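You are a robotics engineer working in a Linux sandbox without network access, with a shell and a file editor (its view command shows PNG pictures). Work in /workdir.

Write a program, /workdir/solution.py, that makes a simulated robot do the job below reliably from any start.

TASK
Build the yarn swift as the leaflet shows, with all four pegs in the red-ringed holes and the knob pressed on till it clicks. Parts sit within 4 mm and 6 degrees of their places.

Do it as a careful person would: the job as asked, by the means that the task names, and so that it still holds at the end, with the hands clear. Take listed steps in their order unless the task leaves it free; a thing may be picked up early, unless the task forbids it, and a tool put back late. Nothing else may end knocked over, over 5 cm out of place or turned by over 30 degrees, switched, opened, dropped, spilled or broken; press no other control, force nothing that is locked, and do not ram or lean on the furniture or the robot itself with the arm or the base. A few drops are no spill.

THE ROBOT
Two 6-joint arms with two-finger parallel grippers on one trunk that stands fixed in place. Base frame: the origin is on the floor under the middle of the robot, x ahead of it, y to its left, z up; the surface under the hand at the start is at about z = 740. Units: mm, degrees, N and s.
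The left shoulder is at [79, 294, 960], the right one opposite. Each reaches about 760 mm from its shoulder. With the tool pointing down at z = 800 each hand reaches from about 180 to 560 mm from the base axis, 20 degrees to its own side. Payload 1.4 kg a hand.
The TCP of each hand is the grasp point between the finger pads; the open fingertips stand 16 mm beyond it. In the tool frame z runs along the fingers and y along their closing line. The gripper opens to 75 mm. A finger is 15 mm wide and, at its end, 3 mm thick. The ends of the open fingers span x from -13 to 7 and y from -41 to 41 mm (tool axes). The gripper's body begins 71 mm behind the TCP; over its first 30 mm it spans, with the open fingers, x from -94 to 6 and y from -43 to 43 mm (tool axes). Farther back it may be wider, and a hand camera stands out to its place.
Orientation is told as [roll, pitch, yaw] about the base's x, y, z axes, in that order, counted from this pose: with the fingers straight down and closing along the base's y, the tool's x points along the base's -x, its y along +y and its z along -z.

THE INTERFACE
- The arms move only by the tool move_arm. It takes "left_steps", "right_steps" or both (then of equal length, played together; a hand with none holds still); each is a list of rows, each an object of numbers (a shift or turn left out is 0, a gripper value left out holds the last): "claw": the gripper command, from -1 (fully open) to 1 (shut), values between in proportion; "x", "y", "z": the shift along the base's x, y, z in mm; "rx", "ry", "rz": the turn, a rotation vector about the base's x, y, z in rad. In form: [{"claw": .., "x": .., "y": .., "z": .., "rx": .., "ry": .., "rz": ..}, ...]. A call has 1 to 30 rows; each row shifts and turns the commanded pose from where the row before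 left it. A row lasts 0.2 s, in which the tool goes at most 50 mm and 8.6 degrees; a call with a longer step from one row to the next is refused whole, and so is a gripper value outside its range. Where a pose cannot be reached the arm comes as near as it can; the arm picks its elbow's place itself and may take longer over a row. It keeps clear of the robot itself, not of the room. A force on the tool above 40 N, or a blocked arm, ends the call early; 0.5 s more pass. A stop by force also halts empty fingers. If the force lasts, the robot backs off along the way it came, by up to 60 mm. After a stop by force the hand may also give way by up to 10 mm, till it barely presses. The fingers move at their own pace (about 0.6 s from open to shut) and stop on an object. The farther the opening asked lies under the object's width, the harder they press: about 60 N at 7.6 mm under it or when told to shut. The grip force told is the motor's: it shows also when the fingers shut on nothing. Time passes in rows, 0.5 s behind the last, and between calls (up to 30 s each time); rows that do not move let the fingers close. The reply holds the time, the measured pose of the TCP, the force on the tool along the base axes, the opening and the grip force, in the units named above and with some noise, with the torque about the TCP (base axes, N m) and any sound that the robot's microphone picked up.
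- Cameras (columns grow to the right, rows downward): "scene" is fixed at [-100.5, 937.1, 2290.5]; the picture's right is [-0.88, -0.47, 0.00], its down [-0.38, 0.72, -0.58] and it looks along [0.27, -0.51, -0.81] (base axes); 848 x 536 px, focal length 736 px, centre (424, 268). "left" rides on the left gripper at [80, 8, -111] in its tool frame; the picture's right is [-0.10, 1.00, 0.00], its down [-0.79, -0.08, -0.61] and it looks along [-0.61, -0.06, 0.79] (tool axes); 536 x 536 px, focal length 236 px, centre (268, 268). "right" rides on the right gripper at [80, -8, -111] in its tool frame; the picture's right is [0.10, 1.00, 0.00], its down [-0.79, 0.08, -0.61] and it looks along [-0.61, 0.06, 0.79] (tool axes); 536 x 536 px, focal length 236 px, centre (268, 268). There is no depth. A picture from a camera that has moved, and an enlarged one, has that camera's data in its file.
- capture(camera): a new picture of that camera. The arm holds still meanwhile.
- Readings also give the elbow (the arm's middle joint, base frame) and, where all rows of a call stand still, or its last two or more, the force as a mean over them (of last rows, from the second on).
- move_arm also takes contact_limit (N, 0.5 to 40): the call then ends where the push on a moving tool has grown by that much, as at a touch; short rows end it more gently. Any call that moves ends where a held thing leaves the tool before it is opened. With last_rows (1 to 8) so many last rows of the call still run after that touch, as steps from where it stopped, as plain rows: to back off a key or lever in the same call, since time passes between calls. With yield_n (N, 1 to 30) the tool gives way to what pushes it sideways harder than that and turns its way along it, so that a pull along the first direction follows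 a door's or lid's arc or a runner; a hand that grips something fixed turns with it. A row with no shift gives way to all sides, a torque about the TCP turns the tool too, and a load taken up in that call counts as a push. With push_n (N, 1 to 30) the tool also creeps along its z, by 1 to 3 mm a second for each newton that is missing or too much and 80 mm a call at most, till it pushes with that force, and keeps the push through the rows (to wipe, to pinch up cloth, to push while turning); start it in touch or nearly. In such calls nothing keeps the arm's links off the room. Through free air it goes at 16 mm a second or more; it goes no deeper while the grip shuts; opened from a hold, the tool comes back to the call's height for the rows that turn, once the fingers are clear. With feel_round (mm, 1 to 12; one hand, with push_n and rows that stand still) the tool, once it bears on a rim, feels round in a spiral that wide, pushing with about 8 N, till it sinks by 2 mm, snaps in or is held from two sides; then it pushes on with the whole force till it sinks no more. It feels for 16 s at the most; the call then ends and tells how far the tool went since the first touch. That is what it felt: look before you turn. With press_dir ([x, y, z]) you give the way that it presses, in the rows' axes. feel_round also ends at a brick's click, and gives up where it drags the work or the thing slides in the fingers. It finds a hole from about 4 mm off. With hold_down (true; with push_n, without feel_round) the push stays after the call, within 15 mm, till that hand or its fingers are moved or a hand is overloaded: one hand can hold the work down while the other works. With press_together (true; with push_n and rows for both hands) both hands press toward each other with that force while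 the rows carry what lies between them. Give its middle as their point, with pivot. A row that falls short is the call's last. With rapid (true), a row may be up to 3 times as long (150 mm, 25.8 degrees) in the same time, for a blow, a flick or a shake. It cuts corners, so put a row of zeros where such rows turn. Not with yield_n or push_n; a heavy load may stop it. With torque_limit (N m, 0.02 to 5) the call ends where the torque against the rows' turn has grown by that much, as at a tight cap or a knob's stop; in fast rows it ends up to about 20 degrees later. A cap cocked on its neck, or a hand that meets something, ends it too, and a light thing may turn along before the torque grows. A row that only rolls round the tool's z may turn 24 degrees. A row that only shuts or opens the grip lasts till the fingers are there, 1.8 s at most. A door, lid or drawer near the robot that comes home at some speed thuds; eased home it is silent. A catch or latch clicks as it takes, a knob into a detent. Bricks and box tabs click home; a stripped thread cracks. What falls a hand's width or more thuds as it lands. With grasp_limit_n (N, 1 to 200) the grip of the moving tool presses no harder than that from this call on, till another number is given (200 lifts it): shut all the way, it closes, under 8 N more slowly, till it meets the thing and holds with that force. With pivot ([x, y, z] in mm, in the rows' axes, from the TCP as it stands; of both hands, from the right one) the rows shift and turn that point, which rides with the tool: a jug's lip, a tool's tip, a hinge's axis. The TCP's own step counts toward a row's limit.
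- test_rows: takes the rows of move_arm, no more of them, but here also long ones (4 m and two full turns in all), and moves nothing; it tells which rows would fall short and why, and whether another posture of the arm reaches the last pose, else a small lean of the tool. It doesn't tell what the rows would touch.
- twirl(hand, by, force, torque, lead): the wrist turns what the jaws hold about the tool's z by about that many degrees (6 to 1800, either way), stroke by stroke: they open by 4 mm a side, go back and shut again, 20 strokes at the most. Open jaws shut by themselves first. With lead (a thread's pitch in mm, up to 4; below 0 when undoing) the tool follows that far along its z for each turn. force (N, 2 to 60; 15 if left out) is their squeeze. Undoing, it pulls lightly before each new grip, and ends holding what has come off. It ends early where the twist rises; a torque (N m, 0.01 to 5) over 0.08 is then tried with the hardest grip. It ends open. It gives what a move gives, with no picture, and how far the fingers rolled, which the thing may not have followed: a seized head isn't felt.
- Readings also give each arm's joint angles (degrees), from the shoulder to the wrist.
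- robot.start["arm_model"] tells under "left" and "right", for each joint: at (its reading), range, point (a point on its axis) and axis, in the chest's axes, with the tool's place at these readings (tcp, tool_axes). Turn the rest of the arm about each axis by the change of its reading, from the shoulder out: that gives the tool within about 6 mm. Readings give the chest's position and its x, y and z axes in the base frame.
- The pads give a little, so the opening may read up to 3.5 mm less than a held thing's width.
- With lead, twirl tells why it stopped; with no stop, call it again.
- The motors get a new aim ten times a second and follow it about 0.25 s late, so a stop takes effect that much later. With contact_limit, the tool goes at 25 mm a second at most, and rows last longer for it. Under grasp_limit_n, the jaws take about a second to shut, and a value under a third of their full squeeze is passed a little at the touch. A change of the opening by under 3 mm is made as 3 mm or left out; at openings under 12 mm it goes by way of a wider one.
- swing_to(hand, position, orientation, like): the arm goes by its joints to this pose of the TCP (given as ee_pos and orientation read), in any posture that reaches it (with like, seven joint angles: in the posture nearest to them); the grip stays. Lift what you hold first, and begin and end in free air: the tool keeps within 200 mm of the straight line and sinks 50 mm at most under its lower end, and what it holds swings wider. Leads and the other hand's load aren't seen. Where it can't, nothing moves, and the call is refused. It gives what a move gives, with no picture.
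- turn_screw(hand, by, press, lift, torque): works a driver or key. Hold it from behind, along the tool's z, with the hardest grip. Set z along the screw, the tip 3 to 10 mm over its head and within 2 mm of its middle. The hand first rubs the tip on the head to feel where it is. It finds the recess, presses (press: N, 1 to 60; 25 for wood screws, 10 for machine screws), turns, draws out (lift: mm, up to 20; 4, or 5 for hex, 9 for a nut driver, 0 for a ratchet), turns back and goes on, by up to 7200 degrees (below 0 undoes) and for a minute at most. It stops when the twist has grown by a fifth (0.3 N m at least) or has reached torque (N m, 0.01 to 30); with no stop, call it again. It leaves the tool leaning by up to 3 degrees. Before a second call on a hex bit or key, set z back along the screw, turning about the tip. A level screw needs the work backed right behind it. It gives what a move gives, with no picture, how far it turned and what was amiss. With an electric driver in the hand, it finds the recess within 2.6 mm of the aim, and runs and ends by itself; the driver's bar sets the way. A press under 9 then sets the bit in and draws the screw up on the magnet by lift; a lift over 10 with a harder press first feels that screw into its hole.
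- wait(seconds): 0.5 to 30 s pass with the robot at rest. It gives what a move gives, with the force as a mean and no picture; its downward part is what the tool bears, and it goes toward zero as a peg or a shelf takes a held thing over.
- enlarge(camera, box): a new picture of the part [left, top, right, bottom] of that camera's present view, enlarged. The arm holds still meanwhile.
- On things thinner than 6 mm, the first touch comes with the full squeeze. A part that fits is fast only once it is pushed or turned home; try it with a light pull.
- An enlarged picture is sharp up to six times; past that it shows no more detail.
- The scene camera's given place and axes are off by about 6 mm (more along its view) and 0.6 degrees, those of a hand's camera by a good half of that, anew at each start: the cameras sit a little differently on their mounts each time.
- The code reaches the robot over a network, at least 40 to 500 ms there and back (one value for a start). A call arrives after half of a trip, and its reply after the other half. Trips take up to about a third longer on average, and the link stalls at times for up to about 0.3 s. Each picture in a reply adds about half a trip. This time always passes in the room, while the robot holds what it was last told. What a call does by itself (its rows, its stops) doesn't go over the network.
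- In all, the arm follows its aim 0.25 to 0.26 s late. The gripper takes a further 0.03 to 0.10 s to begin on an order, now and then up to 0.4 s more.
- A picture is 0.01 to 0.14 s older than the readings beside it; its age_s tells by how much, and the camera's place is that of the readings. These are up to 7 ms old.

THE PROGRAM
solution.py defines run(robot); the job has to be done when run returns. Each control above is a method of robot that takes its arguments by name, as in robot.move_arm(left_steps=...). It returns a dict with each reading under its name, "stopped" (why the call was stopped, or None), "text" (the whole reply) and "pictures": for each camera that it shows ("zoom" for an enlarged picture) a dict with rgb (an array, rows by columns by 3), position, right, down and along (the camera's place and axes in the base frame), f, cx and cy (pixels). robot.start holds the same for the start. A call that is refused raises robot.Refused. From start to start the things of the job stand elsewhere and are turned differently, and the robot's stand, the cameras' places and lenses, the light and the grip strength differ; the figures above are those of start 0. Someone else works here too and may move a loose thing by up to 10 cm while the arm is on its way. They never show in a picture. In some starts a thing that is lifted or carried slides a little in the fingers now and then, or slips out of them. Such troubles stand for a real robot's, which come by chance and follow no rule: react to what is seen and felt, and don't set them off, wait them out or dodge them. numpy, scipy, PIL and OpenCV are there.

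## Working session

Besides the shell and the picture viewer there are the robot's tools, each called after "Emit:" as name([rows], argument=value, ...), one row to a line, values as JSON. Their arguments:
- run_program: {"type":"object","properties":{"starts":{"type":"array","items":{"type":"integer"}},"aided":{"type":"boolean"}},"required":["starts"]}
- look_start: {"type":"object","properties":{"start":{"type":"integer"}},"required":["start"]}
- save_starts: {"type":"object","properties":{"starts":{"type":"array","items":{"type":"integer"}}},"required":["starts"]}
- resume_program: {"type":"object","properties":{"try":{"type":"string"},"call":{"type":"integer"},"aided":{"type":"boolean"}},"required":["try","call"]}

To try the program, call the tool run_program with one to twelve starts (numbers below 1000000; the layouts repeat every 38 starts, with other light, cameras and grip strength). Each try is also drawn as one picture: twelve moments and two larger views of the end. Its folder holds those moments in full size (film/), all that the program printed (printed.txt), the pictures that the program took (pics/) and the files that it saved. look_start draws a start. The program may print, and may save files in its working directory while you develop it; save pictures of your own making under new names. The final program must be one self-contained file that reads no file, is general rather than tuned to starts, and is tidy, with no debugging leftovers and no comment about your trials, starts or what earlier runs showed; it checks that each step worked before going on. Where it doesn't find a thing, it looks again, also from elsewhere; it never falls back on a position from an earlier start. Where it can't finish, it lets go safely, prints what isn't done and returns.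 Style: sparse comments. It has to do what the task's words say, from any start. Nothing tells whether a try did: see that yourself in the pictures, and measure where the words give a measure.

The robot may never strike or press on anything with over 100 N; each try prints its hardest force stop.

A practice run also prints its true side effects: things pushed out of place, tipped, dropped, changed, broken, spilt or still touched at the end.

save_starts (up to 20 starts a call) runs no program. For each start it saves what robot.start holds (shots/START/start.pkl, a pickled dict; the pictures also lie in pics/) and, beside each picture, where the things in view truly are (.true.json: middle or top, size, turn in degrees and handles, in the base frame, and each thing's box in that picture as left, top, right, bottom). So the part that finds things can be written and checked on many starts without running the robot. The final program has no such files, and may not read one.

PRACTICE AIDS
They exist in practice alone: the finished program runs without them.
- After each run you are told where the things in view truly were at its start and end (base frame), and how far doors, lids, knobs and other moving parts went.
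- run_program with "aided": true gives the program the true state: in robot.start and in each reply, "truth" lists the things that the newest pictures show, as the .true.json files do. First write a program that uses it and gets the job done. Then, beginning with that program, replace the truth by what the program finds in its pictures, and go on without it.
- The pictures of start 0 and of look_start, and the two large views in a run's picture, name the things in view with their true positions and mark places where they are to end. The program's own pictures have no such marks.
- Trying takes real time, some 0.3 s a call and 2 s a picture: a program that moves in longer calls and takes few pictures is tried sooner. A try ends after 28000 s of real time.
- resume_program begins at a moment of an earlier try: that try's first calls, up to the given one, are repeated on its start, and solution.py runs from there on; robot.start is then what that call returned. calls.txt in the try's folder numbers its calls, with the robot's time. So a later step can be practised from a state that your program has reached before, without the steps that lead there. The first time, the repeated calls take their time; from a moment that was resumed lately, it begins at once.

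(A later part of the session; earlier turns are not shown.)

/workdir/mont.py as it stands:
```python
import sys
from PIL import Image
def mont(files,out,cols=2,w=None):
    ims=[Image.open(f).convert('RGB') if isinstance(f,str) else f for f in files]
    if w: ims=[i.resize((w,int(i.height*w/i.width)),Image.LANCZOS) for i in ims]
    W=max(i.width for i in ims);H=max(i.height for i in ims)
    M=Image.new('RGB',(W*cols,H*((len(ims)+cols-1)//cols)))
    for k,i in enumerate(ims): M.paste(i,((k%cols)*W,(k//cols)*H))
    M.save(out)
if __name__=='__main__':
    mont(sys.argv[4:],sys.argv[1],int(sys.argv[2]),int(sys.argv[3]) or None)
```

```bash
cd /workdir && cat src/50_arm.py src/60_plan.py
```

```text
STICK = np.array([.35, 1.25, .85, .4, .6, .55]) * DEG
RUN_UP = np.array([0, 0, 0, 2.2, 1.7, 1.7]) * DEG
PLAY = .12 * DEG
FINGER = np.array([[4.9, .2, 15.7], [-6.1, -.2, 13.6], [6.1, 2.5, 15.2], [6.2, 7.5, -12.5], [6.3, 20, -42.6],
                   [-30.4, .7, -13.7]])
FINGER_EDGES = [(0, 1), (0, 2), (2, 3), (3, 4), (1, 5)]
FINGER_HULLS = [[(5, 0, 16), (-5.5, 0, 16), (5, 2.6, 16), (-5.5, 2.6, 16), (6, 8, -12), (-29, 8, -12), (6, 0, -12),
                 (-29, 0, -12)],
                [(6, 8, -12), (-29, 8, -12), (6, 0, -12), (-29, 0, -12), (6, 1, -66), (6, 27, -58), (6, 27, -71),
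                 (-94, 1, -66), (-94, 27, -66), (-55, 1, -36)]]


def on_both_fingers(points, opening):
    return np.array([np.multiply(points, [1, s, 1]) + [0, s * opening / 2, 0] for s in (1, -1)])


def picture_pose(picture):
    return pose(orthonormal(np.array([picture[k] for k in ('right', 'down', 'along')]).T), picture['position'])


def tool_pose(p, yaw=0., lean=0.):
    """Fingers down at p, turned by yaw and leaning ahead by lean."""
    return pose(rz(yaw) @ rot(np.multiply.outer(lean, [0, -DEG, 0])) @ DOWN, p)


def blend(A, B, s):
    d = gap(B, A) * np.asarray(s, float)[:, None]
    return pose(rot(d[:, 3:]) @ A[:3, :3], A[:3, 3] + d[:, :3])


class Arm:
    def __init__(self, rig, hand):
        self.rig, self.hand, self.cal, self.chain = rig, hand, rig.cal, rig.cal.chains[hand]
        self.eye = nominal_mount(hand)
        self.q, self.way = self.chain.zero, np.zeros(6)
        self.fix, self.fixed_at = np.zeros(6), self.q
        self.read(rig.robot.start)
        self.aim = self.q.copy()
        self.edges = np.array([-STICK, STICK])
        self.trail, self.nudges = STICK.copy(), np.zeros(6)
        self.holds = self.grip = None

    def read(self, reply):
        h = self.hand
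        R = Rotation.from_euler('xyz', reply[h + '_orientation'], degrees=True).as_matrix() @ DOWN
        told = np.array(reply[h + '_joint angles'])[JOINTS] * DEG
        M, J = self.chain.jacobian(told)
        w = np.r_[[1 / .1] * 3, [1 / (.05 * DEG)] * 3] ** 2
        e = gap(pose(R, reply[h + '_ee_pos']), M)
        q = told + np.linalg.solve(J.T @ (J * w[:, None]) + np.eye(6) / (.04 * DEG) ** 2, J.T @ (w * e))
        self.way = np.clip(self.way + (q - self.q) / PLAY, -1, 1)
        self.q, self.opening = q, reply[h + '_opening']

    def correction(self, q):
        return self.fix * np.exp(-(np.abs(q - self.fixed_at).max(-1, keepdims=True) / (20 * DEG)) ** 2)

    def camera(self, q=None):
        q = self.q if q is None else q
        return self.cal.camera(self.hand, q + self.correction(q), self.way)

    def tool(self, q=None):
        return self.camera(q) @ inv(self.eye)

    def joints(self, M):
        """Motor angles that put the tool at M, and the degrees they have to spare."""
        q, spare = self.cal.motors(self.hand, M @ self.eye, self.way)
        return self.chain.within(q - self.correction(q), 1.5), spare

    def lever(self, point):
        """How the joints shift a point that rides with the tool, and how they turn it."""
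        board = self.cal.board()
        _, axes, points = self.chain.frames(self.q + self.cal.bend(self.hand, 0, 0))
        axes, points = axes @ board[:3, :3], apply(inv(board), points)
        return np.r_[np.cross(axes, point - points).T, axes.T]

    def send(self, aims, claw=None, **options):
        aims = self.chain.within(np.array(aims), .4)
        poses, rows = self.chain.fk(np.vstack([self.aim, aims])), []
        for d in gap(poses[1:], poses[:-1]):
            n = int(max(norm(d[:3]) / 48, norm(d[3:]) / .145)) + 1
            rows += [dict(zip(('x', 'y', 'z', 'rx', 'ry', 'rz'), (d / n).tolist()))] * n
        if claw is not None:
            rows = [dict(row, claw=float(np.clip(1 - claw / 37.5, -1, 1))) for row in rows]
        self.aim = aims[-1]
        for i in range(0, len(rows), 30):
            reply = self.rig.call('move_arm', **{self.hand + '_steps': rows[i:i + 30]}, **options)
            if reply['stopped'] or 'out of reach' in reply['text']:
                self.aim = self.q + self.edges.mean(0)
                raise Failed(f'the {self.hand} arm stopped short: {reply["stopped"] or "out of reach"}')
        return reply

    def lead(self, way):
        """How far the command has to run ahead of joints that move this way."""
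        return self.edges.mean(0) + way * np.diff(self.edges, axis=0)[0] / 2

    def learn(self, way, before):
        """Learns the friction from where the joints that were to slide came to rest."""
        sign, miss = np.round(way), self.aim - self.q - self.lead(way)
        slid = (self.q - before) * sign > .1 * DEG
        miss = np.where(slid, miss, sign * .2 * DEG) * (sign != 0)
        self.edges += miss * np.where(sign == [[-1], [1]], .55, .35)
        half = np.clip(np.diff(self.edges, axis=0)[0] / 2, .5 * STICK, 1.5 * STICK)
        self.edges = self.edges.mean(0) + np.array([-half, half])

    def follow(self, qs, speed, claw=None, free=True):
        """Runs along a path of joint angles, easing in and out."""
        qs = np.vstack([self.q, qs])
        poses = self.chain.fk(qs)
        d = gap(poses[1:], poses[:-1])
        run = np.r_[0, np.cumsum(np.maximum(norm(d[:, :3], axis=1), 300 * norm(d[:, 3:], axis=1)) + 1e-6)]
        t = np.linspace(0, 1, int(1.35 * run[-1] / (speed / 5)) + 3)
        s = run[-1] * (t - .35 * np.sin(2 * np.pi * t) / (2 * np.pi))
        qs = np.stack([np.interp(s, run, column) for column in qs.T], 1)
        way, aims, before = np.zeros(6), [], self.q
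        for k in range(1, len(qs)):
            step = qs[min(k + 1, len(qs) - 1)] - qs[max(k - 2, 0)]
            way = np.clip(way + step / (.25 * DEG), -1, 1)
            aims.append(qs[k] + self.lead(way))
        self.send(aims + aims[-1:], claw)
        if free:
            self.learn(np.where(np.abs(qs[-1] - qs[-min(4, len(qs))]) > .7 * DEG, way, 0), qs[-min(4, len(qs))])
        if run[-1] > 100:
            self.trail, self.nudges = (self.trail + self.lead(1)) / 2, np.zeros(6)

    def line(self, start, goal):
        n = int(norm(gap(goal, start) * [1, 1, 1, 300, 300, 300]) / 12) + 2
        return self.joints(blend(start, goal, np.linspace(0, 1, n)))[0]

    def move(self, *goals, speed=90, free=True):
        self.follow(np.concatenate([self.line(a, b)[1:] for a, b in zip((self.tool(),) + goals, goals)]), speed, None, free)

    def slide(self, change, moving, run_up=.45, free=True):
        """Turns the chosen joints by change; small turns stick, so they are made with a run-up."""
        way, rest = np.sign(change) * moving, self.q + self.lead(0)
        back = np.where(np.abs(change) < .35 * DEG, run_up * DEG, 0) * np.abs(way)
        first = self.q - way * back + self.lead(np.where(back > 0, -way, .7 * way))
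        last = np.where(moving, self.q + change + self.lead(way), rest)
        before = self.q - way * back
        self.send([first] * (1 + back.any()) + [(first + last) / 2, last, last])
        if free:
            self.learn(way, before)

    def nudge(self, change, moving):
        """Turns wrist joints by a little, always from the same side so that they come to rest alike."""
        rest, goal = self.q + self.lead(0), self.q + change
        last = goal + self.trail
        self.send([np.where(moving, last - RUN_UP * back, rest) for back in (1, 1, .5, 0, 0, .3)])
        self.nudges += moving
        self.trail += moving * np.clip(goal - self.q, -.5 * DEG, .5 * DEG) / (.3 + np.clip(self.nudges, 1, 3))

    def wiggle(self, shift, radius, press):
        """Circles the tool round a shifted place, bearing down as if it were to sink by press."""
        middle = self.joints(shifted(self.tool(), (*shift, -press)))[0]
        on = np.clip((middle - self.q) / (.25 * DEG), -1, 1) * [1, 1, 1, 0, 0, 0]
        reach = np.r_[0, 0, 0, radius / norm(self.lever(self.tool()[:3, 3])[:2, 3:5], axis=0), 0]
        aims = []
        for t in np.linspace(0, 4 * np.pi, 19):
            phase = t - np.eye(6)[4] * np.pi / 2
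            aims.append(middle + reach * np.sin(phase) * min(1, .4 + t / 9) + self.lead(on + np.tanh(4 * np.cos(phase)) * (reach > 0)))
        self.send(aims + [middle + self.lead(on)])

    def relax(self):
        self.send([self.q + self.lead(0)])

    def settle(self, M, within=1.5, tries=3):
        """Brings all joints near their angles for M."""
        for _ in range(tries):
            change = self.joints(M)[0] - self.q
            moving = np.abs(change) * np.maximum(norm(self.lever(M[:3, 3])[:3], axis=0), 170) > within
            if not moving.any():
                break
            self.slide(change, moving)

    def claw(self, opening):
        return self.send([self.aim], opening)

    def screens(self, camera):
        T = camera @ inv(self.eye)
        solids = [hull(P) for points in FINGER_HULLS for P in on_both_fingers(points, self.opening)]
        return [placed(solid, T) for solid in solids + [box((-96, -48, -250), (12, 48, -68))]]

    def look(self, at=None, span=None):
        """A picture, enlarged to span mm round the point at, and placed by the board's grid."""
        view = self.rig.picture(self.hand, self.camera(), at, span)
        placed_view, first = view, len(self.cal.views[self.hand]) < 3
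        if not view.locate(first) and at is not None:
            placed_view = self.rig.picture(self.hand, self.camera())
            placed_view.locate(first)
        if placed_view.info is not None:
            view.C, view.info = placed_view.C, placed_view.info
            self.cal.learn(self.hand, self.q, self.way, view.C, view.info)
            link = self.chain.ik(self.cal.board() @ view.C @ inv(self.cal.mount(self.hand)))[0]
            self.fix = link - self.q - self.cal.bend(self.hand, self.chain.gravity(self.q), self.way)
            self.fixed_at = self.q
        view.screens = self.screens(view.C)
        return view

    def find_fingers(self, views):
        """Measures where the camera sits on the hand, from pictures that show the fingers."""
        fingers = Shape('grey', on_both_fingers(FINGER, self.opening)[:, FINGER_EDGES].reshape(-1, 2, 3))
        own = [View(view.picture, self.cal.mount(self.hand), self.hand) for view in views]
        starts = [flat(0, 0, 0)] + [flat(*d) for d in np.r_[np.eye(3), -np.eye(3)] * 4]
        best = max((fit(fingers, M, [4, 4, 5, .35, .35, .35], own, reach=4) for M in starts), key=lambda f: f.support)
        self.eye = inv(best.M) @ self.cal.mount(self.hand)
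        return best


class Rig:
    def __init__(self, robot, board):
        self.robot = robot
        self.cal = Calibration({h: Chain(robot.start, h) for h in HANDS}, board)
        self.arms = {h: Arm(self, h) for h in HANDS}

    def call(self, name, **arguments):
        reply = getattr(self.robot, name)(**arguments)
        for arm in self.arms.values():
            if arm.hand + '_ee_pos' in reply:
                arm.read(reply)
        return reply

    def picture(self, camera, C, at=None, span=None):
        whole = View(self.robot.start['pictures'][camera], C, camera)
        rows = whole.size[1]
        half = rows if at is None else max(rows / 12, span / 2 * whole.f / max(whole.depth(np.asarray(at)), 1))
        if half > .45 * rows:
            return View(self.call('capture', camera=camera)['pictures'][camera], C, camera)
        half = np.round(half * whole.size / rows)
        mid = np.round(np.clip(whole.project(at), half, whole.size - half))
        frame = [int(b) for b in np.r_[mid - half, mid + half]]
        return View(self.call('enlarge', camera=camera, box=frame)['pictures']['zoom'], C, camera)


STEPS = ('lower foot', 'upper foot', 'spindle', 'riser', 'ring', 'lower arm', 'upper arm') + PEGS + ('knob',)
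FEET, ARMS = STEPS[:2], STEPS[5:7]
SEATS = {'lower foot': (0, 0), 'upper foot': (0, 90), 'spindle': (4, 0), 'riser': (24, 0), 'ring': (54, 0),
         'lower arm': (62, 45), 'upper arm': (62, 135), 'knob': (82, 0)}
PEG_SEAT = 5.
FINGER_BALLS = np.array([(2, 1, 13, 3), (-4, 1, 12, 3), (2, 2, 5, 4), (-9, 2, 5, 4), (1, 3, -7, 5), (-11, 3, -7, 5),
                         (-22, 3, -8, 5), (-1, 6, -24, 8), (-17, 6, -24, 8), (-34, 6, -26, 8), (-5, 9, -43, 11),
                         (-28, 8, -43, 11), (-50, 6, -45, 10), (-6, 12, -62, 13), (-34, 12, -62, 13),
                         (-60, 10, -64, 13), (-83, 8, -68, 13)], float)
HAND_BALLS = np.array([(x, y, -88, 21) for x in (-8, -44, -78) for y in (-30, 0, 30)] +
                      [(-44, 0, -130, 36), (-44, 0, -175, 40), (-44, 0, -225, 62), (88, 0, -121, 24), (40, 0, -125, 12)], float)


def hand_balls(opening):
    fingers = on_both_fingers(FINGER_BALLS[:, :3], opening).reshape(-1, 3)
    return np.r_[np.c_[fingers, np.tile(FINGER_BALLS[:, 3], 2)], HAND_BALLS]


def part_balls(name, M=np.eye(4)):
    length, width, height = SHAPES[name].size
    if not SHAPES[name].round:
        r = height / 2
        balls = [(x, y, r, r) for x in np.linspace(r - length / 2 - 2, length / 2 - r + 2, int(length / 16))
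                 for y in (r - width / 2, width / 2 - r)]
    elif height > width:
        balls = [(0, 0, z, width / 2) for z in np.linspace(width / 2, height - width / 2, 8)]
    else:
        r = min(height / 2, 8)
        balls = [(*(e[:2] * (width / 2 - r)), z, r) for e in circle(8) for z in {r, height - r}]
    balls = np.array(balls)
    return np.c_[apply(M, balls[:, :3]), balls[:, 3]]


def prism(M, low, high, radius=0.):
    """An obstacle: a box, grown sideways by radius."""
    return M @ flat(*np.add(low, high) / 2), np.subtract(high, low) / 2, radius


def part_prism(name, M):
    length, width, height = SHAPES[name].size
    if SHAPES[name].round:
        return prism(M, (0, 0, 0), (0, 0, height), width / 2)
    return prism(M, (-length / 2, -width / 2, 0), (length / 2, width / 2, height))


def clearance(poses, balls, prisms):
    X = apply(poses, balls[:, :3]).astype('f4')
    best = np.full(X.shape[:-2], 60.)
    reach = norm(balls[:, :3], axis=1).max() + balls[:, 3].max() + 60
    for M, half, radius in prisms:
        origin = np.maximum(np.abs((poses[..., :3, 3] - M[:3, 3]) @ M[:3, :3]) - half, 0)
        near = norm(origin, axis=-1) < reach + radius
        if near.any():
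            d = np.abs((X[near] - M[:3, 3].astype('f4')) @ M[:3, :3].astype('f4')) - half.astype('f4')
            out = np.maximum(d, 0)
            side = np.hypot(out[..., 0], out[..., 1]) - radius
            distance = np.hypot(np.maximum(side, 0), out[..., 2]) + np.minimum(np.maximum(side, d[..., 2]), 0)
            best[near] = np.minimum(best[near], (distance - balls[:, 3]).min(-1))
    return best


def spins(name):
    return pose(rz(np.arange(0, 360, 15 if SHAPES[name].round else 180)))


def grip_width(name):
    return 14. if name in PEGS else SHAPES[name].size[1]


def grips(name):
    """Tool poses in the part's frame, and what each costs."""
    found = []
    for lean in (0, 12, 24, 36, -12):
        T = tool_pose((0, 0, 0), 0, lean)
        if name in PEGS + ('spindle',):
            found.append((shifted(T, UP * 65 - apply(T, (-2, 0, 5))), 0, lean))
            continue
        tip = {'ring': 1.5, 'riser': 2.5}.get(name, 3.5)
        T = shifted(T, -apply(T, (-1, 0, 10)))
        T = shifted(T, UP * (tip - apply(T, FINGER[:2])[:, 2].min()))
        for x in (0,) if SHAPES[name].round else (34, 48, 65, 85, -48, -65, -85):
            found.append((shifted(T, (x, 0, 0)), max(abs(x) - 34, 0) / 40 + 1.5 * (x < 0), lean))
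    return np.array([f[0] for f in found]), np.array([f[1] + (f[2] / 25) ** 2 + (f[2] < 0) * .5 for f in found])


class Plan:
    def __init__(self, cost, arm, pick, grip):
        self.cost, self.arm, self.pick, self.grip = cost, arm, pick, grip


class Planner:
    """Knows where things are and chooses grips, places and routes among them."""

    def __init__(self, rig):
        self.rig, self.things, self.done = rig, {}, []

    def fixed(self):
        base = inv(self.rig.cal.board())
        leaflet = pose(rot([0, 29 * DEG, 0]), (205, 0, -6))
        shoulders = [prism(base @ flat(*arm.chain.point[0, :2]), (0, 0, 850), (0, 0, 1020), 60) for arm in self.rig.arms.values()]
        return [prism(base, (-100, -420, 795), (160, 420, 855)), prism(leaflet, (0, -330, 0), (200, 330, 310))] + shoulders

    def prisms(self, things, *without):
        return self.fixed() + [part_prism(n, M) for n, M in things.items() if n not in without]

    def pose_costs(self, arm, name, grip, M, things, placing, margin=3.):
        """What it costs to hold the part at M by each grip, for each of its like turns."""
        poses = M @ spins(name)[:, None] @ grip
        opening = grip_width(name) + (10 if placing else 14)
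        q, spare = arm.joints(poses)
        spare = np.minimum(spare, arm.joints(shifted(poses, UP * (45 if placing else 25)))[1] + 2)
        lowest = apply(poses, on_both_fingers(FINGER[:2], opening).reshape(-1, 3))[..., 2].min(-1)
        ok = (spare > margin) & (lowest > min(M[2, 3], 0) + margin - 2.5)
        cost = np.full(ok.shape, np.inf)
        if ok.any():
            T, prisms = poses[ok], self.prisms(things, name)
            room = np.min([clearance(shifted(T, UP * h), hand_balls(opening), prisms) + h / 15 for h in (0, 15, 40, 80)], 0)
            sight = apply(T, [(-80., 0, 100)])[:, 0, :2]
            cost[ok] = np.where(room > margin - 1, (np.maximum(12 - room, 0) / 5) ** 2 + (np.maximum(14 - spare[ok], 0) / 7) ** 2 +
                                (q[ok][:, 5] / 1.6) ** 2 / 2 + np.maximum(np.abs(sight) - BOARD_HALF + 50, 0).sum(1) / 80, np.inf)
        return poses, cost

    def plan(self, name, target=None, things=None, arms=None):
        """The best way to take the part so that it can be put at target, or None."""
        things = self.things if things is None else things
        grip, own = grips(name)
        above = np.array([shifted(things[name], UP * h) for h in (25, 50, 75)])
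        if clearance(above, part_balls(name), self.prisms(things, name, 'block')).min() < 3:
            return None
        best = None
        for arm in arms or self.rig.arms.values():
            poses, pick = self.pose_costs(arm, name, grip, things[name], things, False)
            cost = own + pick.min(0)
            if target is not None and np.isfinite(cost).any():
                cost += self.pose_costs(arm, name, grip, target, things, True)[1].min(0)
            k = cost.argmin()
            if cost[k] < (best.cost if best else np.inf):
                best = Plan(cost[k], arm, poses[pick[:, k].argmin(), k], grip[k])
        return best

    def layout(self, site):
        """Every part's pose in the finished swift; the pegs go from the far holes to the near ones."""
        seats = {name: site @ flat(0, 0, z, turn) for name, (z, turn) in SEATS.items()}
        holes = [seats[arm] @ flat(s * RED_HOLE, 0, PEG_SEAT) for arm in ARMS for s in (1, -1)]
        holes.sort(key=lambda M: -norm(M[:2, 3] - self.things['block'][:2, 3] + [400, 0]))
        return dict(seats, **dict(zip(PEGS, holes)))

    def in_the_way(self, site, things, thorough=True):
        """The loose parts that lie where the swift goes, or that it would shut in."""
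        seats, found = self.layout(site), []
        for name in (n for n in STEPS if n not in self.done and n != 'lower foot'):
            earlier = {n: seats[n] for n in STEPS[:STEPS.index(name)]}
            feet = [part_prism(n, seats[n]) for n in FEET if n in earlier]
            if clearance(things[name][None], part_balls(name), feet)[0] < 9:
                found.append(name)
            elif thorough and name not in PEGS + ('spindle',) and not self.plan(name, None, dict(things, **earlier)):
                found.append(name)
        return found

    def site_cost(self, site):
        seats, things = self.layout(site), dict(self.things)
        moved = self.in_the_way(site, things)
        cost = 4. * len(moved)
        for name in moved:
            del things[name]
        for name in STEPS:
            if name in things and not (name == 'lower foot' and site is things[name]):
                plan = self.plan(name, seats[name], things)
                cost += plan.cost + 3 * (name == 'lower foot') if plan else 25
            things[name] = seats[name]
        return cost

    def choose_site(self):
        """A place for the lower foot that both hands reach and that few parts have to make way for."""
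        base, here = inv(self.rig.cal.board()), self.things['lower foot']
        sites = [here] + [flat(*apply(base, (x, y, 746))[:2], 0, turn) for x in range(370, 461, 15)
                          for y in range(-120, 101, 20) for turn in range(0, 180, 15)]
        poses = np.array(sites)
        where = (self.rig.cal.board() @ poses)[:, :2, 3]
        left, right = [norm(where - arm.chain.point[0, :2], axis=1) for arm in self.rig.arms.values()]
        cost = np.maximum(left - 460, 0) / 12 + np.maximum(right - 430, 0) / 12 + np.maximum(400 - where[:, 0], 0) / 15
        cost += np.maximum(np.abs(poses[:, 0, 3]) - 70, 0) / 8 + 2. * (np.arange(len(poses)) > 0)
        feet = np.r_[part_balls(FEET[0]), part_balls(FEET[1], flat(0, 0, 0, 90))]
        arms = np.concatenate([part_balls(n, flat(0, 0, *SEATS[n])) for n in ARMS])
        for name, M in self.things.items():
            if name in STEPS[1:2] + STEPS[3:7] + ('knob', 'block'):
                room = clearance(poses, part_balls(FEET[0]) if name == FEET[1] else feet, [part_prism(name, M)])
                cost += (room < 10) * (100 if name == 'block' else 4) + np.clip(25 - room, 0, 15) / 15
        room = clearance(poses, arms, self.fixed() + [part_prism(n, self.things[n]) for n in PEGS])
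        cost += np.maximum(45 - room, 0) / 10 + 100 * (room < 12)
        tried = []
        for k in np.argsort(cost):
            if all(norm(gap(poses[k], poses[j]) * [1, 1, 0, 0, 0, 100]) > 35 for j, _ in tried):
                tried.append((k, self.site_cost(here if k == 0 else poses[k]) + cost[k] / 2))
            if len(tried) == 10:
                break
        k = min(tried, key=lambda t: t[1])[0]
        return here if k == 0 else poses[k]

    def free_spot(self, name, site):
        """A place on the board from which the part can go on the swift when its turn comes."""
        seats, here = self.layout(site), self.things[name]
        later = dict(self.things, **{n: seats[n] for n in STEPS[:STEPS.index(name)]})
        turns = [0] if SHAPES[name].round else yaw_of(here) + np.arange(-90, 90, 15)
        spots = np.array([flat(x, y, 0, turn) for x in range(-150, 151, 20)
                          for y in range(-440, 441, 20) for turn in turns])
        room = np.minimum(*[clearance(spots, part_balls(name), self.prisms(t, name)) for t in (self.things, later)])
        cost = norm(gap(spots, here) * [1, 1, 0, 0, 0, 150], axis=1) / 100 + np.maximum(40 - room, 0) / 6
        cost += np.maximum(330 - norm(spots[:, :2, 3] - site[:2, 3], axis=1), 0) / 40
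        tried, best = [], (np.inf, None)
        for k in (k for k in np.argsort(cost) if room[k] > 14):
            if all(norm(gap(spots[k], spots[j]) * [1, 1, 0, 0, 0, 150]) > 35 for j in tried):
                tried.append(k)
                onward = self.plan(name, seats[name], dict(later, **{name: spots[k]}))
                there = onward and self.plan(name, spots[k])
                if there and cost[k] + onward.cost + there.cost < best[0]:
                    best = cost[k] + onward.cost + there.cost, spots[k]
            if len(tried) >= (12 if best[1] is not None else 150):
                break
        if best[1] is None:
            raise Failed(f'no free place for the {name}')
        return best[1]

    def route(self, arm, goal, opening=None):
        """Joint paths up, over and down to the tool pose goal that keep clear of everything."""
        balls, start = hand_balls(max(arm.opening, opening or 0)), arm.tool()
        if arm.holds:
            balls = np.r_[balls, part_balls(arm.holds, arm.grip)]
        other = next(a for a in self.rig.arms.values() if a is not arm)
        prisms = self.prisms(self.things, arm.holds) + [prism(other.tool(), (-100, -60, -290), (110, 60, 16)),
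                                                        prism(flat(0, 0), (-900, -900, -50), (900, 900, 0))]
        low = [(apply(T, balls[:, :3])[:, 2] - balls[:, 3]).min() for T in (start, goal)]
        random, best = np.random.default_rng(0), (np.inf, None)
        for detours in (0, 6, 40):
            for level in (0, 35, 55, 85, 115, 145, 175, 205):
                up, down = [arm.line(T, shifted(T, UP * max(level - z, 0))) for T, z in zip((start, goal), low)]
                if min(clearance(arm.tool(qs[1:]), balls, prisms).min() for qs in (up, down)) < 1:
                    continue
                for _ in range(max(detours, 1)):
                    a, b = up[-1], down[-1]
                    via = a + (b - a) * .5
                    if detours:
                        middle = arm.tool(a + (b - a) * random.uniform())
                        via = arm.joints(nudged(middle, random.normal(size=6) * [60, 60, 30, 0, 0, .4]))[0]
                    over = np.concatenate([np.linspace(p, q, int(np.abs(q - p).max() / (2.5 * DEG)) + 2)
                                           for p, q in ((a, via), (via, b))])
                    tools = arm.tool(over)
                    room = clearance(tools, balls, prisms).min()
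                    cost = norm(np.diff(tools[:, :3, 3], axis=0), axis=1).sum() + 12 * (len(up) + len(down)) + level / 4
                    cost += 40 * max(24 - room, 0)
                    if room > 7 and cost < best[0]:
                        best = cost, (up, over, down[::-1]), room
            if best[1] is not None and best[2] > 16:
                break
        if best[1] is None:
            raise Failed(f'no clear way for the {arm.hand} arm')
        return best[1]
```

```bash
cd /workdir && cat src/70_job.py
```

```text
LEVEL = np.array([2, 2, .12, .1, .1, 2.])
FREE = np.array([2, 2, 2, 3, 3, 2.])
THREADED = ('riser', 'ring') + ARMS
STANDING = PEGS + ('spindle',)
SHOULDER, STUB_TOP = 78., 89.
PARKED = (250, 500, 35, 0)
SURVEY = ((330, 430, 15, 0), (470, 410, -10, 12), (440, 120, -20, 12), (330, 130, -45, 0))


class Lost(Failed):
    pass


def levelled(M, z):
    return flat(*M[:2, 3], z, yaw_of(M))


def in_frame(spread, M):
    """The information matrix of spreads that are given along the axes of M."""
    R = np.kron(np.eye(2), M[:3, :3])
    return R @ np.diag((np.array(spread) * ([1] * 3 + [DEG] * 3)) ** -2.) @ R.T


def framing(name, M):
    """The point and the span for an enlarged picture of the part."""
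    size = SHAPES[name].size
    return (apply(M, UP * size[2] * .4), 170) if SHAPES[name].round else (None, None)


class Hands(Planner):
    """Looks at parts, takes them, carries them and lets them go."""

    def solids(self, *without):
        return [placed(s, M) for n, M in self.things.items() if n not in without for s in SHAPES[n].solids]

    def high_pose(self, arm, x, y, yaw, lean):
        side = 1 if arm.hand == 'left' else -1
        return inv(self.rig.cal.board()) @ tool_pose((x, side * y, 968), side * yaw, lean)

    def look_around(self):
        for arm in self.rig.arms.values():
            arm.move(self.high_pose(arm, *PARKED), speed=200)
        views = []
        for arm in self.rig.arms.values():
            own = []
            for place in SURVEY:
                arm.move(self.high_pose(arm, *place), speed=200)
                own.append(arm.look())
                dbg('survey', own[-1], located=own[-1].info is not None)
            found = arm.find_fingers(own)
            dbg('fingers', None, support=found.support, off=found.M[:3, 3])
            for view in own:
                view.screens = arm.screens(view.C)
            arm.move(self.high_pose(arm, *PARKED), speed=200)
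            views += [view for view in own if view.info is not None]
        return views

    def travel(self, arm, goal, opening=None):
        up, over, down = self.route(arm, goal, opening)
        if norm(gap(arm.tool(up[-1]), arm.tool())[:3]) > 12:
            arm.follow(up[1:], 130)
        arm.follow(np.r_[over, down], 190, opening)

    def park(self, arm):
        goal = self.high_pose(arm, *PARKED)
        if norm(gap(goal, arm.tool())[:3]) > 40:
            self.travel(arm, goal)

    def measure(self, name, views, spread, start=None, reach=2.5):
        start = self.things[name] if start is None else start
        return fit(SHAPES[name], start, spread, views, self.solids(name), reach)

    def update_loose(self, name, views):
        """Measures a part that is expected to lie or stand where it was."""
        M = self.things[name]
        if name in STANDING:
            found = self.measure(name, views, [2, 2, .1, 1, 1, 1], levelled(M, 5 if name == 'spindle' else 7), 3)
        elif tilt_of(M) < 2:
            found = self.measure(name, views, LEVEL, levelled(M, 0), 3)
        else:
            found = self.measure(name, views, FREE, reach=3)
        dbg('loose ' + name, views[-1], found, moved=gap(found.M, M) * [1, 1, 1, 57, 57, 57])
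        if found.support < .45 or found.count < 30:
            raise Lost(name)
        self.things[name] = found.M

    def update_held(self, arm, view):
        """Measures how the part sits in the fingers."""
        name, T = arm.holds, view.C @ inv(arm.eye)
        self.things[name] = T @ arm.grip
        found = self.measure(name, [view], in_frame([.7, .2, .2, .3, 1, .3], T), reach=1.5)
        slid = self.measure(name, [view], in_frame([3, .3, 3, .4, 4, .4], T), reach=3.)
        dbg('held ' + name, view, found, moved=gap(inv(T) @ found.M, arm.grip) * [1, 1, 1, 57, 57, 57], slid=gap(inv(T) @ slid.M, arm.grip) * [1, 1, 1, 57, 57, 57], s2=slid.support)
        if slid.support > found.support + .03:
            found = slid
        self.things[name], arm.grip = found.M, inv(T) @ found.M

    def sight(self, arm):
        view = arm.look(*framing(arm.holds, shifted(self.held(arm), -UP * 20)))
        self.update_held(arm, view)
        return view

    def held(self, arm):
        return arm.tool() @ arm.grip

    def take(self, name, target):
        plan = self.plan(name, target)
        if plan is None:
            raise Failed(f'no hand can take the {name}')
        arm, grip = plan.arm, inv(self.things[name]) @ plan.pick
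        dbg('take ' + name, None, hand=arm.hand, cost=plan.cost)
        self.park(next(a for a in self.rig.arms.values() if a is not arm))
        above = SHAPES[name].size[2] - grip[2, 3] + 20
        self.travel(arm, shifted(plan.pick, UP * (above + 16)), grip_width(name) + 14 + 4 * (name in PEGS))
        views = [arm.look(*framing(name, self.things[name]))]
        self.update_loose(name, views)
        goal = self.things[name] @ grip
        dbg('hover', None, err=gap(arm.tool(), goal) * [1, 1, 1, 57, 57, 57])
        arm.move(shifted(goal, UP * above), goal, speed=55)
        allowed = [2.5, 1.8, 4] if name in STANDING else [2.5, 4, 2] if SHAPES[name].round else [6, 4, 2.5]
        for _ in range(3):
            views.append(arm.look(*framing(name, self.things[name])))
            self.update_loose(name, views[-2:])
            goal = self.things[name] @ grip
            miss = gap(inv(goal) @ arm.tool(), np.eye(4))
            dbg('at grip', None, miss=miss * [1, 1, 1, 57, 57, 57])
            if (np.abs(miss) < allowed + [.035, .035, .05]).all():
                break
            arm.settle(goal, 1.3, 2)
        arm.claw(0)
        dbg('shut', None, opening=arm.opening)
        if not -4.5 < arm.opening - grip_width(name) < 3:
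            raise Failed(f'the fingers missed the {name}')
        view = arm.look(*framing(name, self.things[name]))
        centred = shifted(self.things[name], arm.tool()[:3, 1] * miss[1])
        found = self.measure(name, [view], [2, 2, .15, 1, 1, 2], centred, 3)
        dbg('gripped', view, found, moved=gap(found.M, self.things[name]) * [1, 1, 1, 57, 57, 57], grip=(inv(arm.tool()) @ found.M)[:3, 3])
        arm.holds, arm.grip = name, inv(arm.tool()) @ found.M
        arm.move(shifted(arm.tool(), UP * 28), speed=45, free=False)
        return arm

    def facing(self, arm, target):
        """The like turn of target at which the hand holds the part best."""
        name = arm.holds
        cost = self.pose_costs(arm, name, inv(arm.grip)[None], target, self.things, True, -2)[1]
        if not np.isfinite(cost.min()):
            raise Failed(f'the hand cannot bring the {name} to its place')
        return spins(name)[cost[:, 0].argmin()]

    def bring(self, arm, M, speed=40, free=True):
        arm.move(M @ inv(arm.grip), speed=speed, free=free)

    def let_go(self, arm):
        name = arm.holds
        self.things[name] = self.held(arm)
        arm.relax()
        opening, arm.holds = grip_width(name) + 11 + 4 * (name in PEGS), None
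        arm.claw(opening)
        top = apply(self.things[name], UP * SHAPES[name].size[2])[2]
        arm.move(shifted(arm.tool(), UP * (top + 32 - arm.tool()[2, 3])), speed=60)

    def shift(self, name, spot):
        arm = self.take(name, spot)
        goal = spot @ self.facing(arm, spot)
        self.travel(arm, shifted(goal, UP * 22) @ inv(arm.grip))
        self.sight(arm)
        for extra in (1.5, 5):
            self.bring(arm, shifted(goal, -UP * extra), free=False)
            dbg('lowered', None, miss=gap(self.held(arm), goal) * [1, 1, 1, 57, 57, 57])
            if self.held(arm)[2, 3] < 2:
                break
        self.let_go(arm)
        self.things[name] = levelled(self.things[name], 0)
        self.update_loose(name, [arm.look(*framing(name, self.things[name]))])


class Builder(Hands):
    def update_stand(self, views):
        """Measures the feet, and moves along what is built on them."""
        name = FEET[FEET[1] in self.done]
        before = self.things[name]
        found = self.measure(name, views, LEVEL, levelled(before, 0), 3.5)
        dbg('stand', views[-1], found, moved=gap(found.M, before) * [1, 1, 1, 57, 57, 57])
        if found.support < .45:
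            return
        change = levelled(found.M, 0) @ inv(levelled(before, 0))
        for n in self.done:
            self.things[n] = change @ self.things[n]

    def update_built(self, name, views, spread, start=None):
        before = self.things[name]
        found = self.measure(name, views, spread, start)
        dbg('built ' + name, views[-1], found, moved=gap(found.M, before) * [1, 1, 1, 57, 57, 57], z=found.M[2, 3], tilt=tilt_of(found.M))
        self.things[name] = found.M
        return found

    def seat(self, name):
        """Where the part belongs, by the parts that bear it, and how far above that it meets the rim that it must pass."""
        t = self.things
        if name == 'upper foot':
            return levelled(t['lower foot'], 0) @ flat(0, 0, 0, 90), 24.
        if name == 'spindle':
            return levelled(t['upper foot'], SEATS[name][0]), 24 - SEATS[name][0]
        if name in PEGS:
            arm, side = self.holes[name]
            return pose(rz(yaw_of(t[arm])), apply(t[arm], (side * RED_HOLE, 0, PEG_SEAT))), 18 - PEG_SEAT
        z, turn = SEATS[name]
        if name == 'upper arm':
            return levelled(t['lower arm'], z) @ flat(0, 0, 0, 90), 18.
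        x, y, rim = apply(t['spindle'], UP * (STUB_TOP if name == 'knob' else SHOULDER))
        return flat(x, y, z, yaw_of(t['lower foot']) + turn), rim - z

    def update_support(self, name, views, first=False):
        if name in PEGS:
            self.update_built(self.holes[name][0], views, [1, 1, .3, 1, 1, 2])
            return
        self.update_stand(views)
        if first and 'spindle' in self.done:
            self.update_built('spindle', views, [.4, .4, .1, .25, .25, 1], levelled(self.things['spindle'], SEATS['spindle'][0]))
        if name == 'upper arm':
            self.update_built('lower arm', views, [.7, .7, .2, .7, .7, 2])

    def aim_error(self, arm, goal, rim):
        """What the wrist has to make up, so that the part, sinking from the shoulder, meets the rim at goal."""
        M = self.held(arm)
        J = arm.lever(M[:3, 3])
        height = M[2, 3] - goal[2, 3] - rim
        lands = M[:2, 3] - J[:2, 1] / J[2, 1] * max(height, 0)
        turn = 0 if SHAPES[arm.holds].round else wrap(yaw_of(goal) - yaw_of(M), 180) * DEG
        return np.r_[goal[:2, 3] - lands, turn], height, J

    def hover_pose(self, arm, goal, rim, height=5.):
        J = arm.lever(self.held(arm)[:3, 3])
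        return nudged(shifted(goal, UP * rim), J[:, 1] / J[2, 1] * height * [1, 1, 1, .6, .6, 0])

    def hover(self, arm, goal, rim):
        """Brings the part to a little above the rim, upright and near its place."""
        for _ in range(4):
            error, height, J = self.aim_error(arm, goal, rim)
            tilt = norm(gap(self.held(arm), goal)[3:5]) / DEG
            dbg('hover', None, error=error * [1, 1, 57], height=height, tilt=tilt)
            if 1.5 < height < 8.5 and norm(error[:2]) < 4 and tilt < 1.6:
                return
            change = arm.joints(self.hover_pose(arm, goal, rim) @ inv(arm.grip))[0] - arm.q
            arm.slide(change, np.abs(change) * np.maximum(norm(J[:3], axis=0), 170) > 1.3)

    def trim(self, arm, goal, rim, within):
        """Works the wrist's joints till the part is aimed."""
        for _ in range(7):
            error, height, J = self.aim_error(arm, goal, rim)
            A = np.r_[J[:2] - np.outer(J[:2, 1], J[2]) / J[2, 1], J[5:]][:, 3:]
            free = 2 if SHAPES[arm.holds].round else 3
            change = np.zeros(6)
            change[3:3 + free] = np.linalg.solve(A[:free, :free], error[:free])
            dbg('trim', None, error=error * [1, 1, 57], height=height, change=change[3:] / DEG, trail=arm.trail[3:] / DEG)
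            if norm(error[:2]) < within and abs(error[2]) < .5 * DEG:
                return
            arm.nudge(change, np.r_[0, 0, 0, np.abs(change[3:] * np.r_[norm(A[:2, :2], axis=0), 40])] > .6 * within)

    def align(self, arm, spin, within, views, offset):
        name = arm.holds
        for k in range(5):
            views = views[-1:] + [self.sight(arm)]
            self.update_support(name, views)
            goal, rim = self.seat(name)
            goal, before = shifted(goal @ spin, offset), arm.aim
            self.hover(arm, goal, rim)
            error = self.aim_error(arm, goal, rim)[0]
            if arm.aim is before and norm(error[:2]) < within * (1.3 + .15 * k) and abs(error[2]) < .8 * DEG:
                dbg('aligned', None, error=error * [1, 1, 57])
                break
            self.trim(arm, goal, rim, within)
        return goal, rim

    def sink(self, arm, goal, rim, depth):
        """Lets the part down by the shoulder alone till it is past the rim, then straight on."""
        _, height, J = self.aim_error(arm, goal, rim)
        way = np.eye(6)[1] * -np.sign(J[2, 1])
        first = arm.q + way * (max(height, 0) + 2.5) / abs(J[2, 1])
        last = arm.joints(shifted(arm.tool(), (*(goal[:2, 3] - self.held(arm)[:2, 3]), -height - depth)))[0]
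        on = np.clip((last - first) / (.25 * DEG), -1, 1)
        aims = [arm.q + (first - arm.q) * s + arm.lead(way) for s in (0, .35, .7, 1, 1, 1)]
        arm.send(aims + [first + (last - first) * s + arm.lead(on) for s in (.3, .65, 1, 1)])

    def offset_from_seat(self, arm, spin):
        name = arm.holds
        self.update_support(name, [self.sight(arm)])
        goal, rim = self.seat(name)
        miss = gap(self.held(arm), goal @ spin)
        dbg('DEPTH ' + name, None, rim=rim, miss=miss * [1, 1, 1, 57, 57, 57])
        return goal @ spin, miss[:3]

    def lower(self, arm, spin, rim):
        """Works the part down to its seat; tells whether it got there."""
        name, wiggles = arm.holds, [] if arm.holds in PEGS else [1.5, 2.5, 4]
        goal, miss = self.offset_from_seat(arm, spin)
        before = rim + 1
        while miss[2] > 2:
            if miss[2] < before - 3:
                self.bring(arm, shifted(goal, -UP * (1 if name in PEGS else 2)), free=False)
            elif wiggles:
                dbg('wiggle', None)
                arm.wiggle(-miss[:2], wiggles.pop(0), 9)
            else:
                return False
            before = miss[2]
            goal, miss = self.offset_from_seat(arm, spin)
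        return True

    def fit_in(self, name):
        arm = self.take(name, self.seat(name)[0])
        goal, rim = self.seat(name)
        spin = self.facing(arm, goal)
        self.travel(arm, shifted(goal @ spin, UP * (rim + (60 if name in THREADED + ('knob',) else 25))) @ inv(arm.grip))
        views = [self.sight(arm)]
        self.update_support(name, views, True)
        goal, rim = self.seat(name)
        if name in THREADED:
            stub = SEATS['spindle'][0] + STUB_TOP - goal[2, 3] - 9 * (name == 'upper arm')
            self.bring(arm, shifted(goal @ spin, UP * (stub + 7)), 55)
            views.append(self.sight(arm))
            arm.settle(shifted(goal @ spin, UP * (stub + 5)) @ inv(arm.grip), 1.5, 2)
        within = .7 if name in STANDING else .4
        for attempt in range(5):
            self.bring(arm, self.hover_pose(arm, goal @ spin, rim), free=attempt == 0)
            offset = rz(attempt * 120.)[:, 0] * .6 * (attempt > 1)
            goal, rim = self.align(arm, spin, within, views, offset)
            self.sink(arm, goal, rim, 7)
            if self.press(arm, spin) if name == 'knob' else self.lower(arm, spin, rim):
                break
            goal, rim = self.seat(name)
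            views = []
        else:
            raise Failed(f'the {name} does not go in')
        self.let_go(arm)
        self.things[name] = self.seat(name)[0] @ spin
        view = arm.look(*framing(name, self.things[name]))
        self.update_support(name, [view])
        self.things[name] = self.seat(name)[0] @ spin
        self.done.append(name)
        self.update_built(name, [view], [1, 1, 1.5, 1.5, 1.5, 2])

    def press(self, arm, spin):
        down = -self.rig.cal.board()[:3, 2]
        self.offset_from_seat(arm, spin)
        for force in (12, 20, 28):
            reply = self.rig.call('move_arm', **{arm.hand + '_steps': [{}] * 12}, push_n=force, press_dir=down.tolist())
            dbg('press', None, text=reply['text'][-300:], force=reply[arm.hand + '_contact_force'], z=self.held(arm)[2, 3])
            self.offset_from_seat(arm, spin)
        return True

    def build(self):
        site = self.choose_site()
        for name in self.in_the_way(site, self.things):
            self.shift(name, self.free_spot(name, site))
        if site is not self.things['lower foot']:
            self.shift('lower foot', site)
        self.done.append('lower foot')
        for name in STEPS[1:]:
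            if name == PEGS[0]:
                holes = [(a, s) for a in ARMS for s in (1, -1)]
                far = self.things['block'][:2, 3] - [400, 0]
                holes.sort(key=lambda h: -norm(apply(self.things[h[0]], (h[1] * RED_HOLE, 0, 0))[:2] - far))
                self.holes = dict(zip(PEGS, holes))
            self.fit_in(name)
        for arm in self.rig.arms.values():
            self.park(arm)
```

```bash
cd /workdir && cat dev_rec.py ex5.py dev.py sh.py lg.sh; ls runs
```

```text
import pickle, copy, traceback, time
REC=None
class Recorder:
    def __init__(s, robot):
        global REC; REC=s
        s.robot=robot; s.start=robot.start; s.Refused=robot.Refused; s.log=[]; s.notes=[]; s.job=None; s.lines=[]
        s.log.append(('start',{},s.strip(robot.start)))
    def strip(s,r):
        r=dict(r)
        if len(s.log)>1 and not r.get('pictures'): r.pop('truth',None)
        r['pictures']={c:{k:v for k,v in p.items() if k!='rgb'} for c,p in r.get('pictures',{}).items()}
        return r
    def __getattr__(s,name):
        def f(**k):
            t=time.time();r=getattr(s.robot,name)(**k); s.log.append((name,k,dict(s.strip(r),wall=(t,time.time(),time.process_time()))))
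            for p in r.get('pictures',{}).values(): p['call']=len(s.log)-1
            if r['stopped'] or 'click' in r['text'] or 'thud' in r['text'] or 'ound' in r['text']: dbg('!!',None,text=r['text'][:200].replace('\n',' | '))
            return r
        return f
    def save(s):
        pickle.dump((s.log,s.notes),open('rec.pkl','wb'));open('dbg.txt','w').write('\n'.join(s.lines)+'\n')
def dbg(tag,view=None,found=None,**k):
    if REC is None: return
    def f(v):
        if isinstance(v,(np.ndarray,list)): return '['+' '.join('%.2f'%x for x in np.ravel(v))+']'
        return '%.2f'%v if isinstance(v,(float,np.floating)) else str(v)
    n=dict(tag=tag,call=len(REC.log)-1,k=k)
    s='%d %s'%(n['call'],tag)
    if view is not None: n['view']=(view.picture.get('call'),view.C.copy(),view.info,view.screens);s+=' v%s%s'%(view.picture.get('call'),'' if view.info is not None else '(noloc)')
    if found is not None:
        n['M']=found.M;s+=' sup %.2f/%d'%(found.support,found.count)
        if found.marks: m=found.marks[-1];n['marks']=(m['view'].picture.get('call'),m['view'].project(apply(found.M,m['X'])).astype('f4'),m['weight'].astype('f2'))
    if REC.job is not None:
        j=REC.job;n['things']=dict(j.things);n['state']=(list(j.done),j.rig.cal.guess.copy(),j.rig.cal.x.copy(),{h:(a.q.copy(),a.aim.copy(),a.edges.copy(),a.eye,a.holds,a.grip) for h,a in j.rig.arms.items()})
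    REC.notes.append(n);REC.lines.append(s+' '+' '.join(a+'='+f(v) for a,v in k.items()))
NAMES={'lower swift foot':'lower foot','upper swift foot':'upper foot','swift spindle':'spindle','swift riser':'riser','bearing ring':'ring','lower swift arm':'lower arm','upper swift arm':'upper arm','swift knob':'knob','peg block':'block'}
def from_truth(job,tr):
    b=[t for t in tr if 'board' in t['name']][0];Bt=flat(*b['centre'][:2],746,b['yaw']+90)
    mid=np.round(apply(inv(job.rig.cal.board()),Bt[:3,3])/50)*[50,50,0];things={};pegs=list(PEGS)
    for t in tr:
        n=pegs.pop(0) if t['name']=='swift peg' else NAMES.get(t['name'])
        if n: things[n]=inv(Bt)@flat(*t['centre'][:2],t['centre'][2]-t['size'][2]/2,t['yaw'])
    return mid,things
def run(robot):
    robot=Recorder(robot)
    try:
        job=robot.job=Builder(Rig(robot,flat(430,20,746)))
        views=job.look_around()
        mid,job.things=from_truth(job,robot.start['truth']);job.rig.cal.recentre(mid)
        dbg('truth',None)
        job.build()
    except Exception as e:
        print(traceback.format_exc()[-300:]);dbg('EXC',None,e=repr(e))
    finally:
        print('done',job.done,len(robot.log));robot.save()
import glob,pickle,os,re,json,time,sys
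import numpy as np, cv2
from PIL import Image
from mont import mont
np.set_printoptions(precision=2,suppress=True,linewidth=170)
def load(d,rgb=True):
    log,notes=pickle.load(open(d+'/rec.pkl','rb'))
    files=sorted(glob.glob(d+'/pics/*.png'),key=lambda f:int(os.path.basename(f).split('_')[0]))
    files=[f for f in files if not os.path.basename(f).startswith('000_')]
    k=0
    for i,(n,a,r) in enumerate(log):
        for c,p in r.get('pictures',{}).items():
            if i==0: p['file']=f'{d}/pics/000_{c}.png'
            else: p['file']=files[k];k+=1
    return log,notes
def pic(log,i,c=None):
    ps=log[i][2]['pictures'];p=dict(ps[c] if c else list(ps.values())[0])
    p['rgb']=np.array(Image.open(p['file']).convert('RGB'));return p
def src(pat='src/*.py'):
    return ''.join(open(f).read() for f in sorted(glob.glob(pat)))
def draw(f,k=0,s=2,pad=30,size=None):
    m=f.marks[k];v=m['view'];uv=v.project(m['X']@f.M[:3,:3].T+f.M[:3,3])
    lo=np.maximum(uv.min(0)-pad,0).astype(int);hi=np.minimum(uv.max(0)+pad,v.size).astype(int)
    if size: s=size/(hi-lo).max()
    im=cv2.resize(v.rgb[lo[1]:hi[1],lo[0]:hi[0]],None,fx=s,fy=s,interpolation=cv2.INTER_CUBIC)
    for p,w in zip((uv-lo)*s-.5,m['weight']): cv2.circle(im,tuple(int(x) for x in p*16),16,(0,255,0) if w>.5 else (255,0,255),-1,cv2.LINE_AA,4)
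    return Image.fromarray(im)
def show(log,notes,calls,out='pics/a.png',cols=3,size=500,tag=None,crop=False):
    ims=[]
    for c in calls:
        im=pic(log,c)['rgb'];s=size/im.shape[1];lo=np.zeros(2)
        ms=[n['marks'] for n in notes if 'marks' in n and n['marks'][0]==c and (tag is None or tag in n['tag'])]
        if crop and ms:
            uv=ms[0][1];mid=(uv.min(0)+uv.max(0))/2;h=np.ptp(uv,axis=0).max()/2+15;lo=np.maximum(mid-h,0).astype(int);im=im[lo[1]:lo[1]+int(2*h),lo[0]:lo[0]+int(2*h)];s=size/max(im.shape[:2])
        im=cv2.resize(im,None,fx=s,fy=s,interpolation=cv2.INTER_CUBIC)
        for _,uv,w in ms:
            for p,k in zip((uv-lo)*s-.5,w): cv2.circle(im,tuple(int(x) for x in p*16),14,(0,255,0) if k>.5 else (255,0,255),-1,cv2.LINE_AA,4)
        cv2.putText(im,str(c),(4,18),0,.6,(255,255,0),2);ims.append(Image.fromarray(im))
    mont(ims,out,cols)
def restore(G,d,call,log=None,notes=None):
    """job as at the last note before this call, arms read at the call"""
    if log is None: log,notes=load('runs/'+d)
    class R: pass
    r=R();r.start=log[0][2];j=G['Builder'](G['Rig'](r,G['flat'](430,20,746)));n=[n for n in notes if n['call']<call and 'state' in n][-1]
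    j.things=dict(n['things']);j.done,j.rig.cal.guess,j.rig.cal.x,arms=n['state']
    for h,a in j.rig.arms.items():
        a.q,a.aim,a.edges,a.eye,a.holds,a.grip=arms[h][:6]
        for i in range(max(n['call']-8,0),call+1):
            if h+'_ee_pos' in log[i][2]: a.read(log[i][2])
    return j
from dev import *
import argparse
p=argparse.ArgumentParser();p.add_argument('d');p.add_argument('calls',nargs='*',type=int);p.add_argument('-t');p.add_argument('-c',action='store_true');p.add_argument('-s',type=int,default=500);p.add_argument('-n',type=int,default=3)
a=p.parse_args();log,notes=load('runs/'+a.d);show(log,notes,a.calls,tag=a.t,crop=a.c,size=a.s,cols=a.n)
#!/usr/bin/env python
import sys,re
a=sys.argv
for l in open(f'/workdir/runs/{a[1]}/dbg.txt'):
    c=l.split()[0] if l.strip() else ''
    if c.isdigit() and int(a[2])<=int(c)<=int(a[3]) and not(len(a)>4 and a[4] and re.search(a[4],l)):
        l=re.sub(r' slid=.*','',l.rstrip());l=re.sub(r'-?0\.00\b','0',l);l=re.sub(r'(?<![0-9])0\.','.',l);print(l[:int(a[5]) if len(a)>5 else 130])
002_start0
004_start12
004_start4
005_start0
006_start0
006_start1
006_start10
006_start2
007_start1
008_start1
009_start10
010_start1
010_start2
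011_start1
011_start2
011_start3
012_start1
012_start2
012_start3
012_start4
012_start5
012_start6
```

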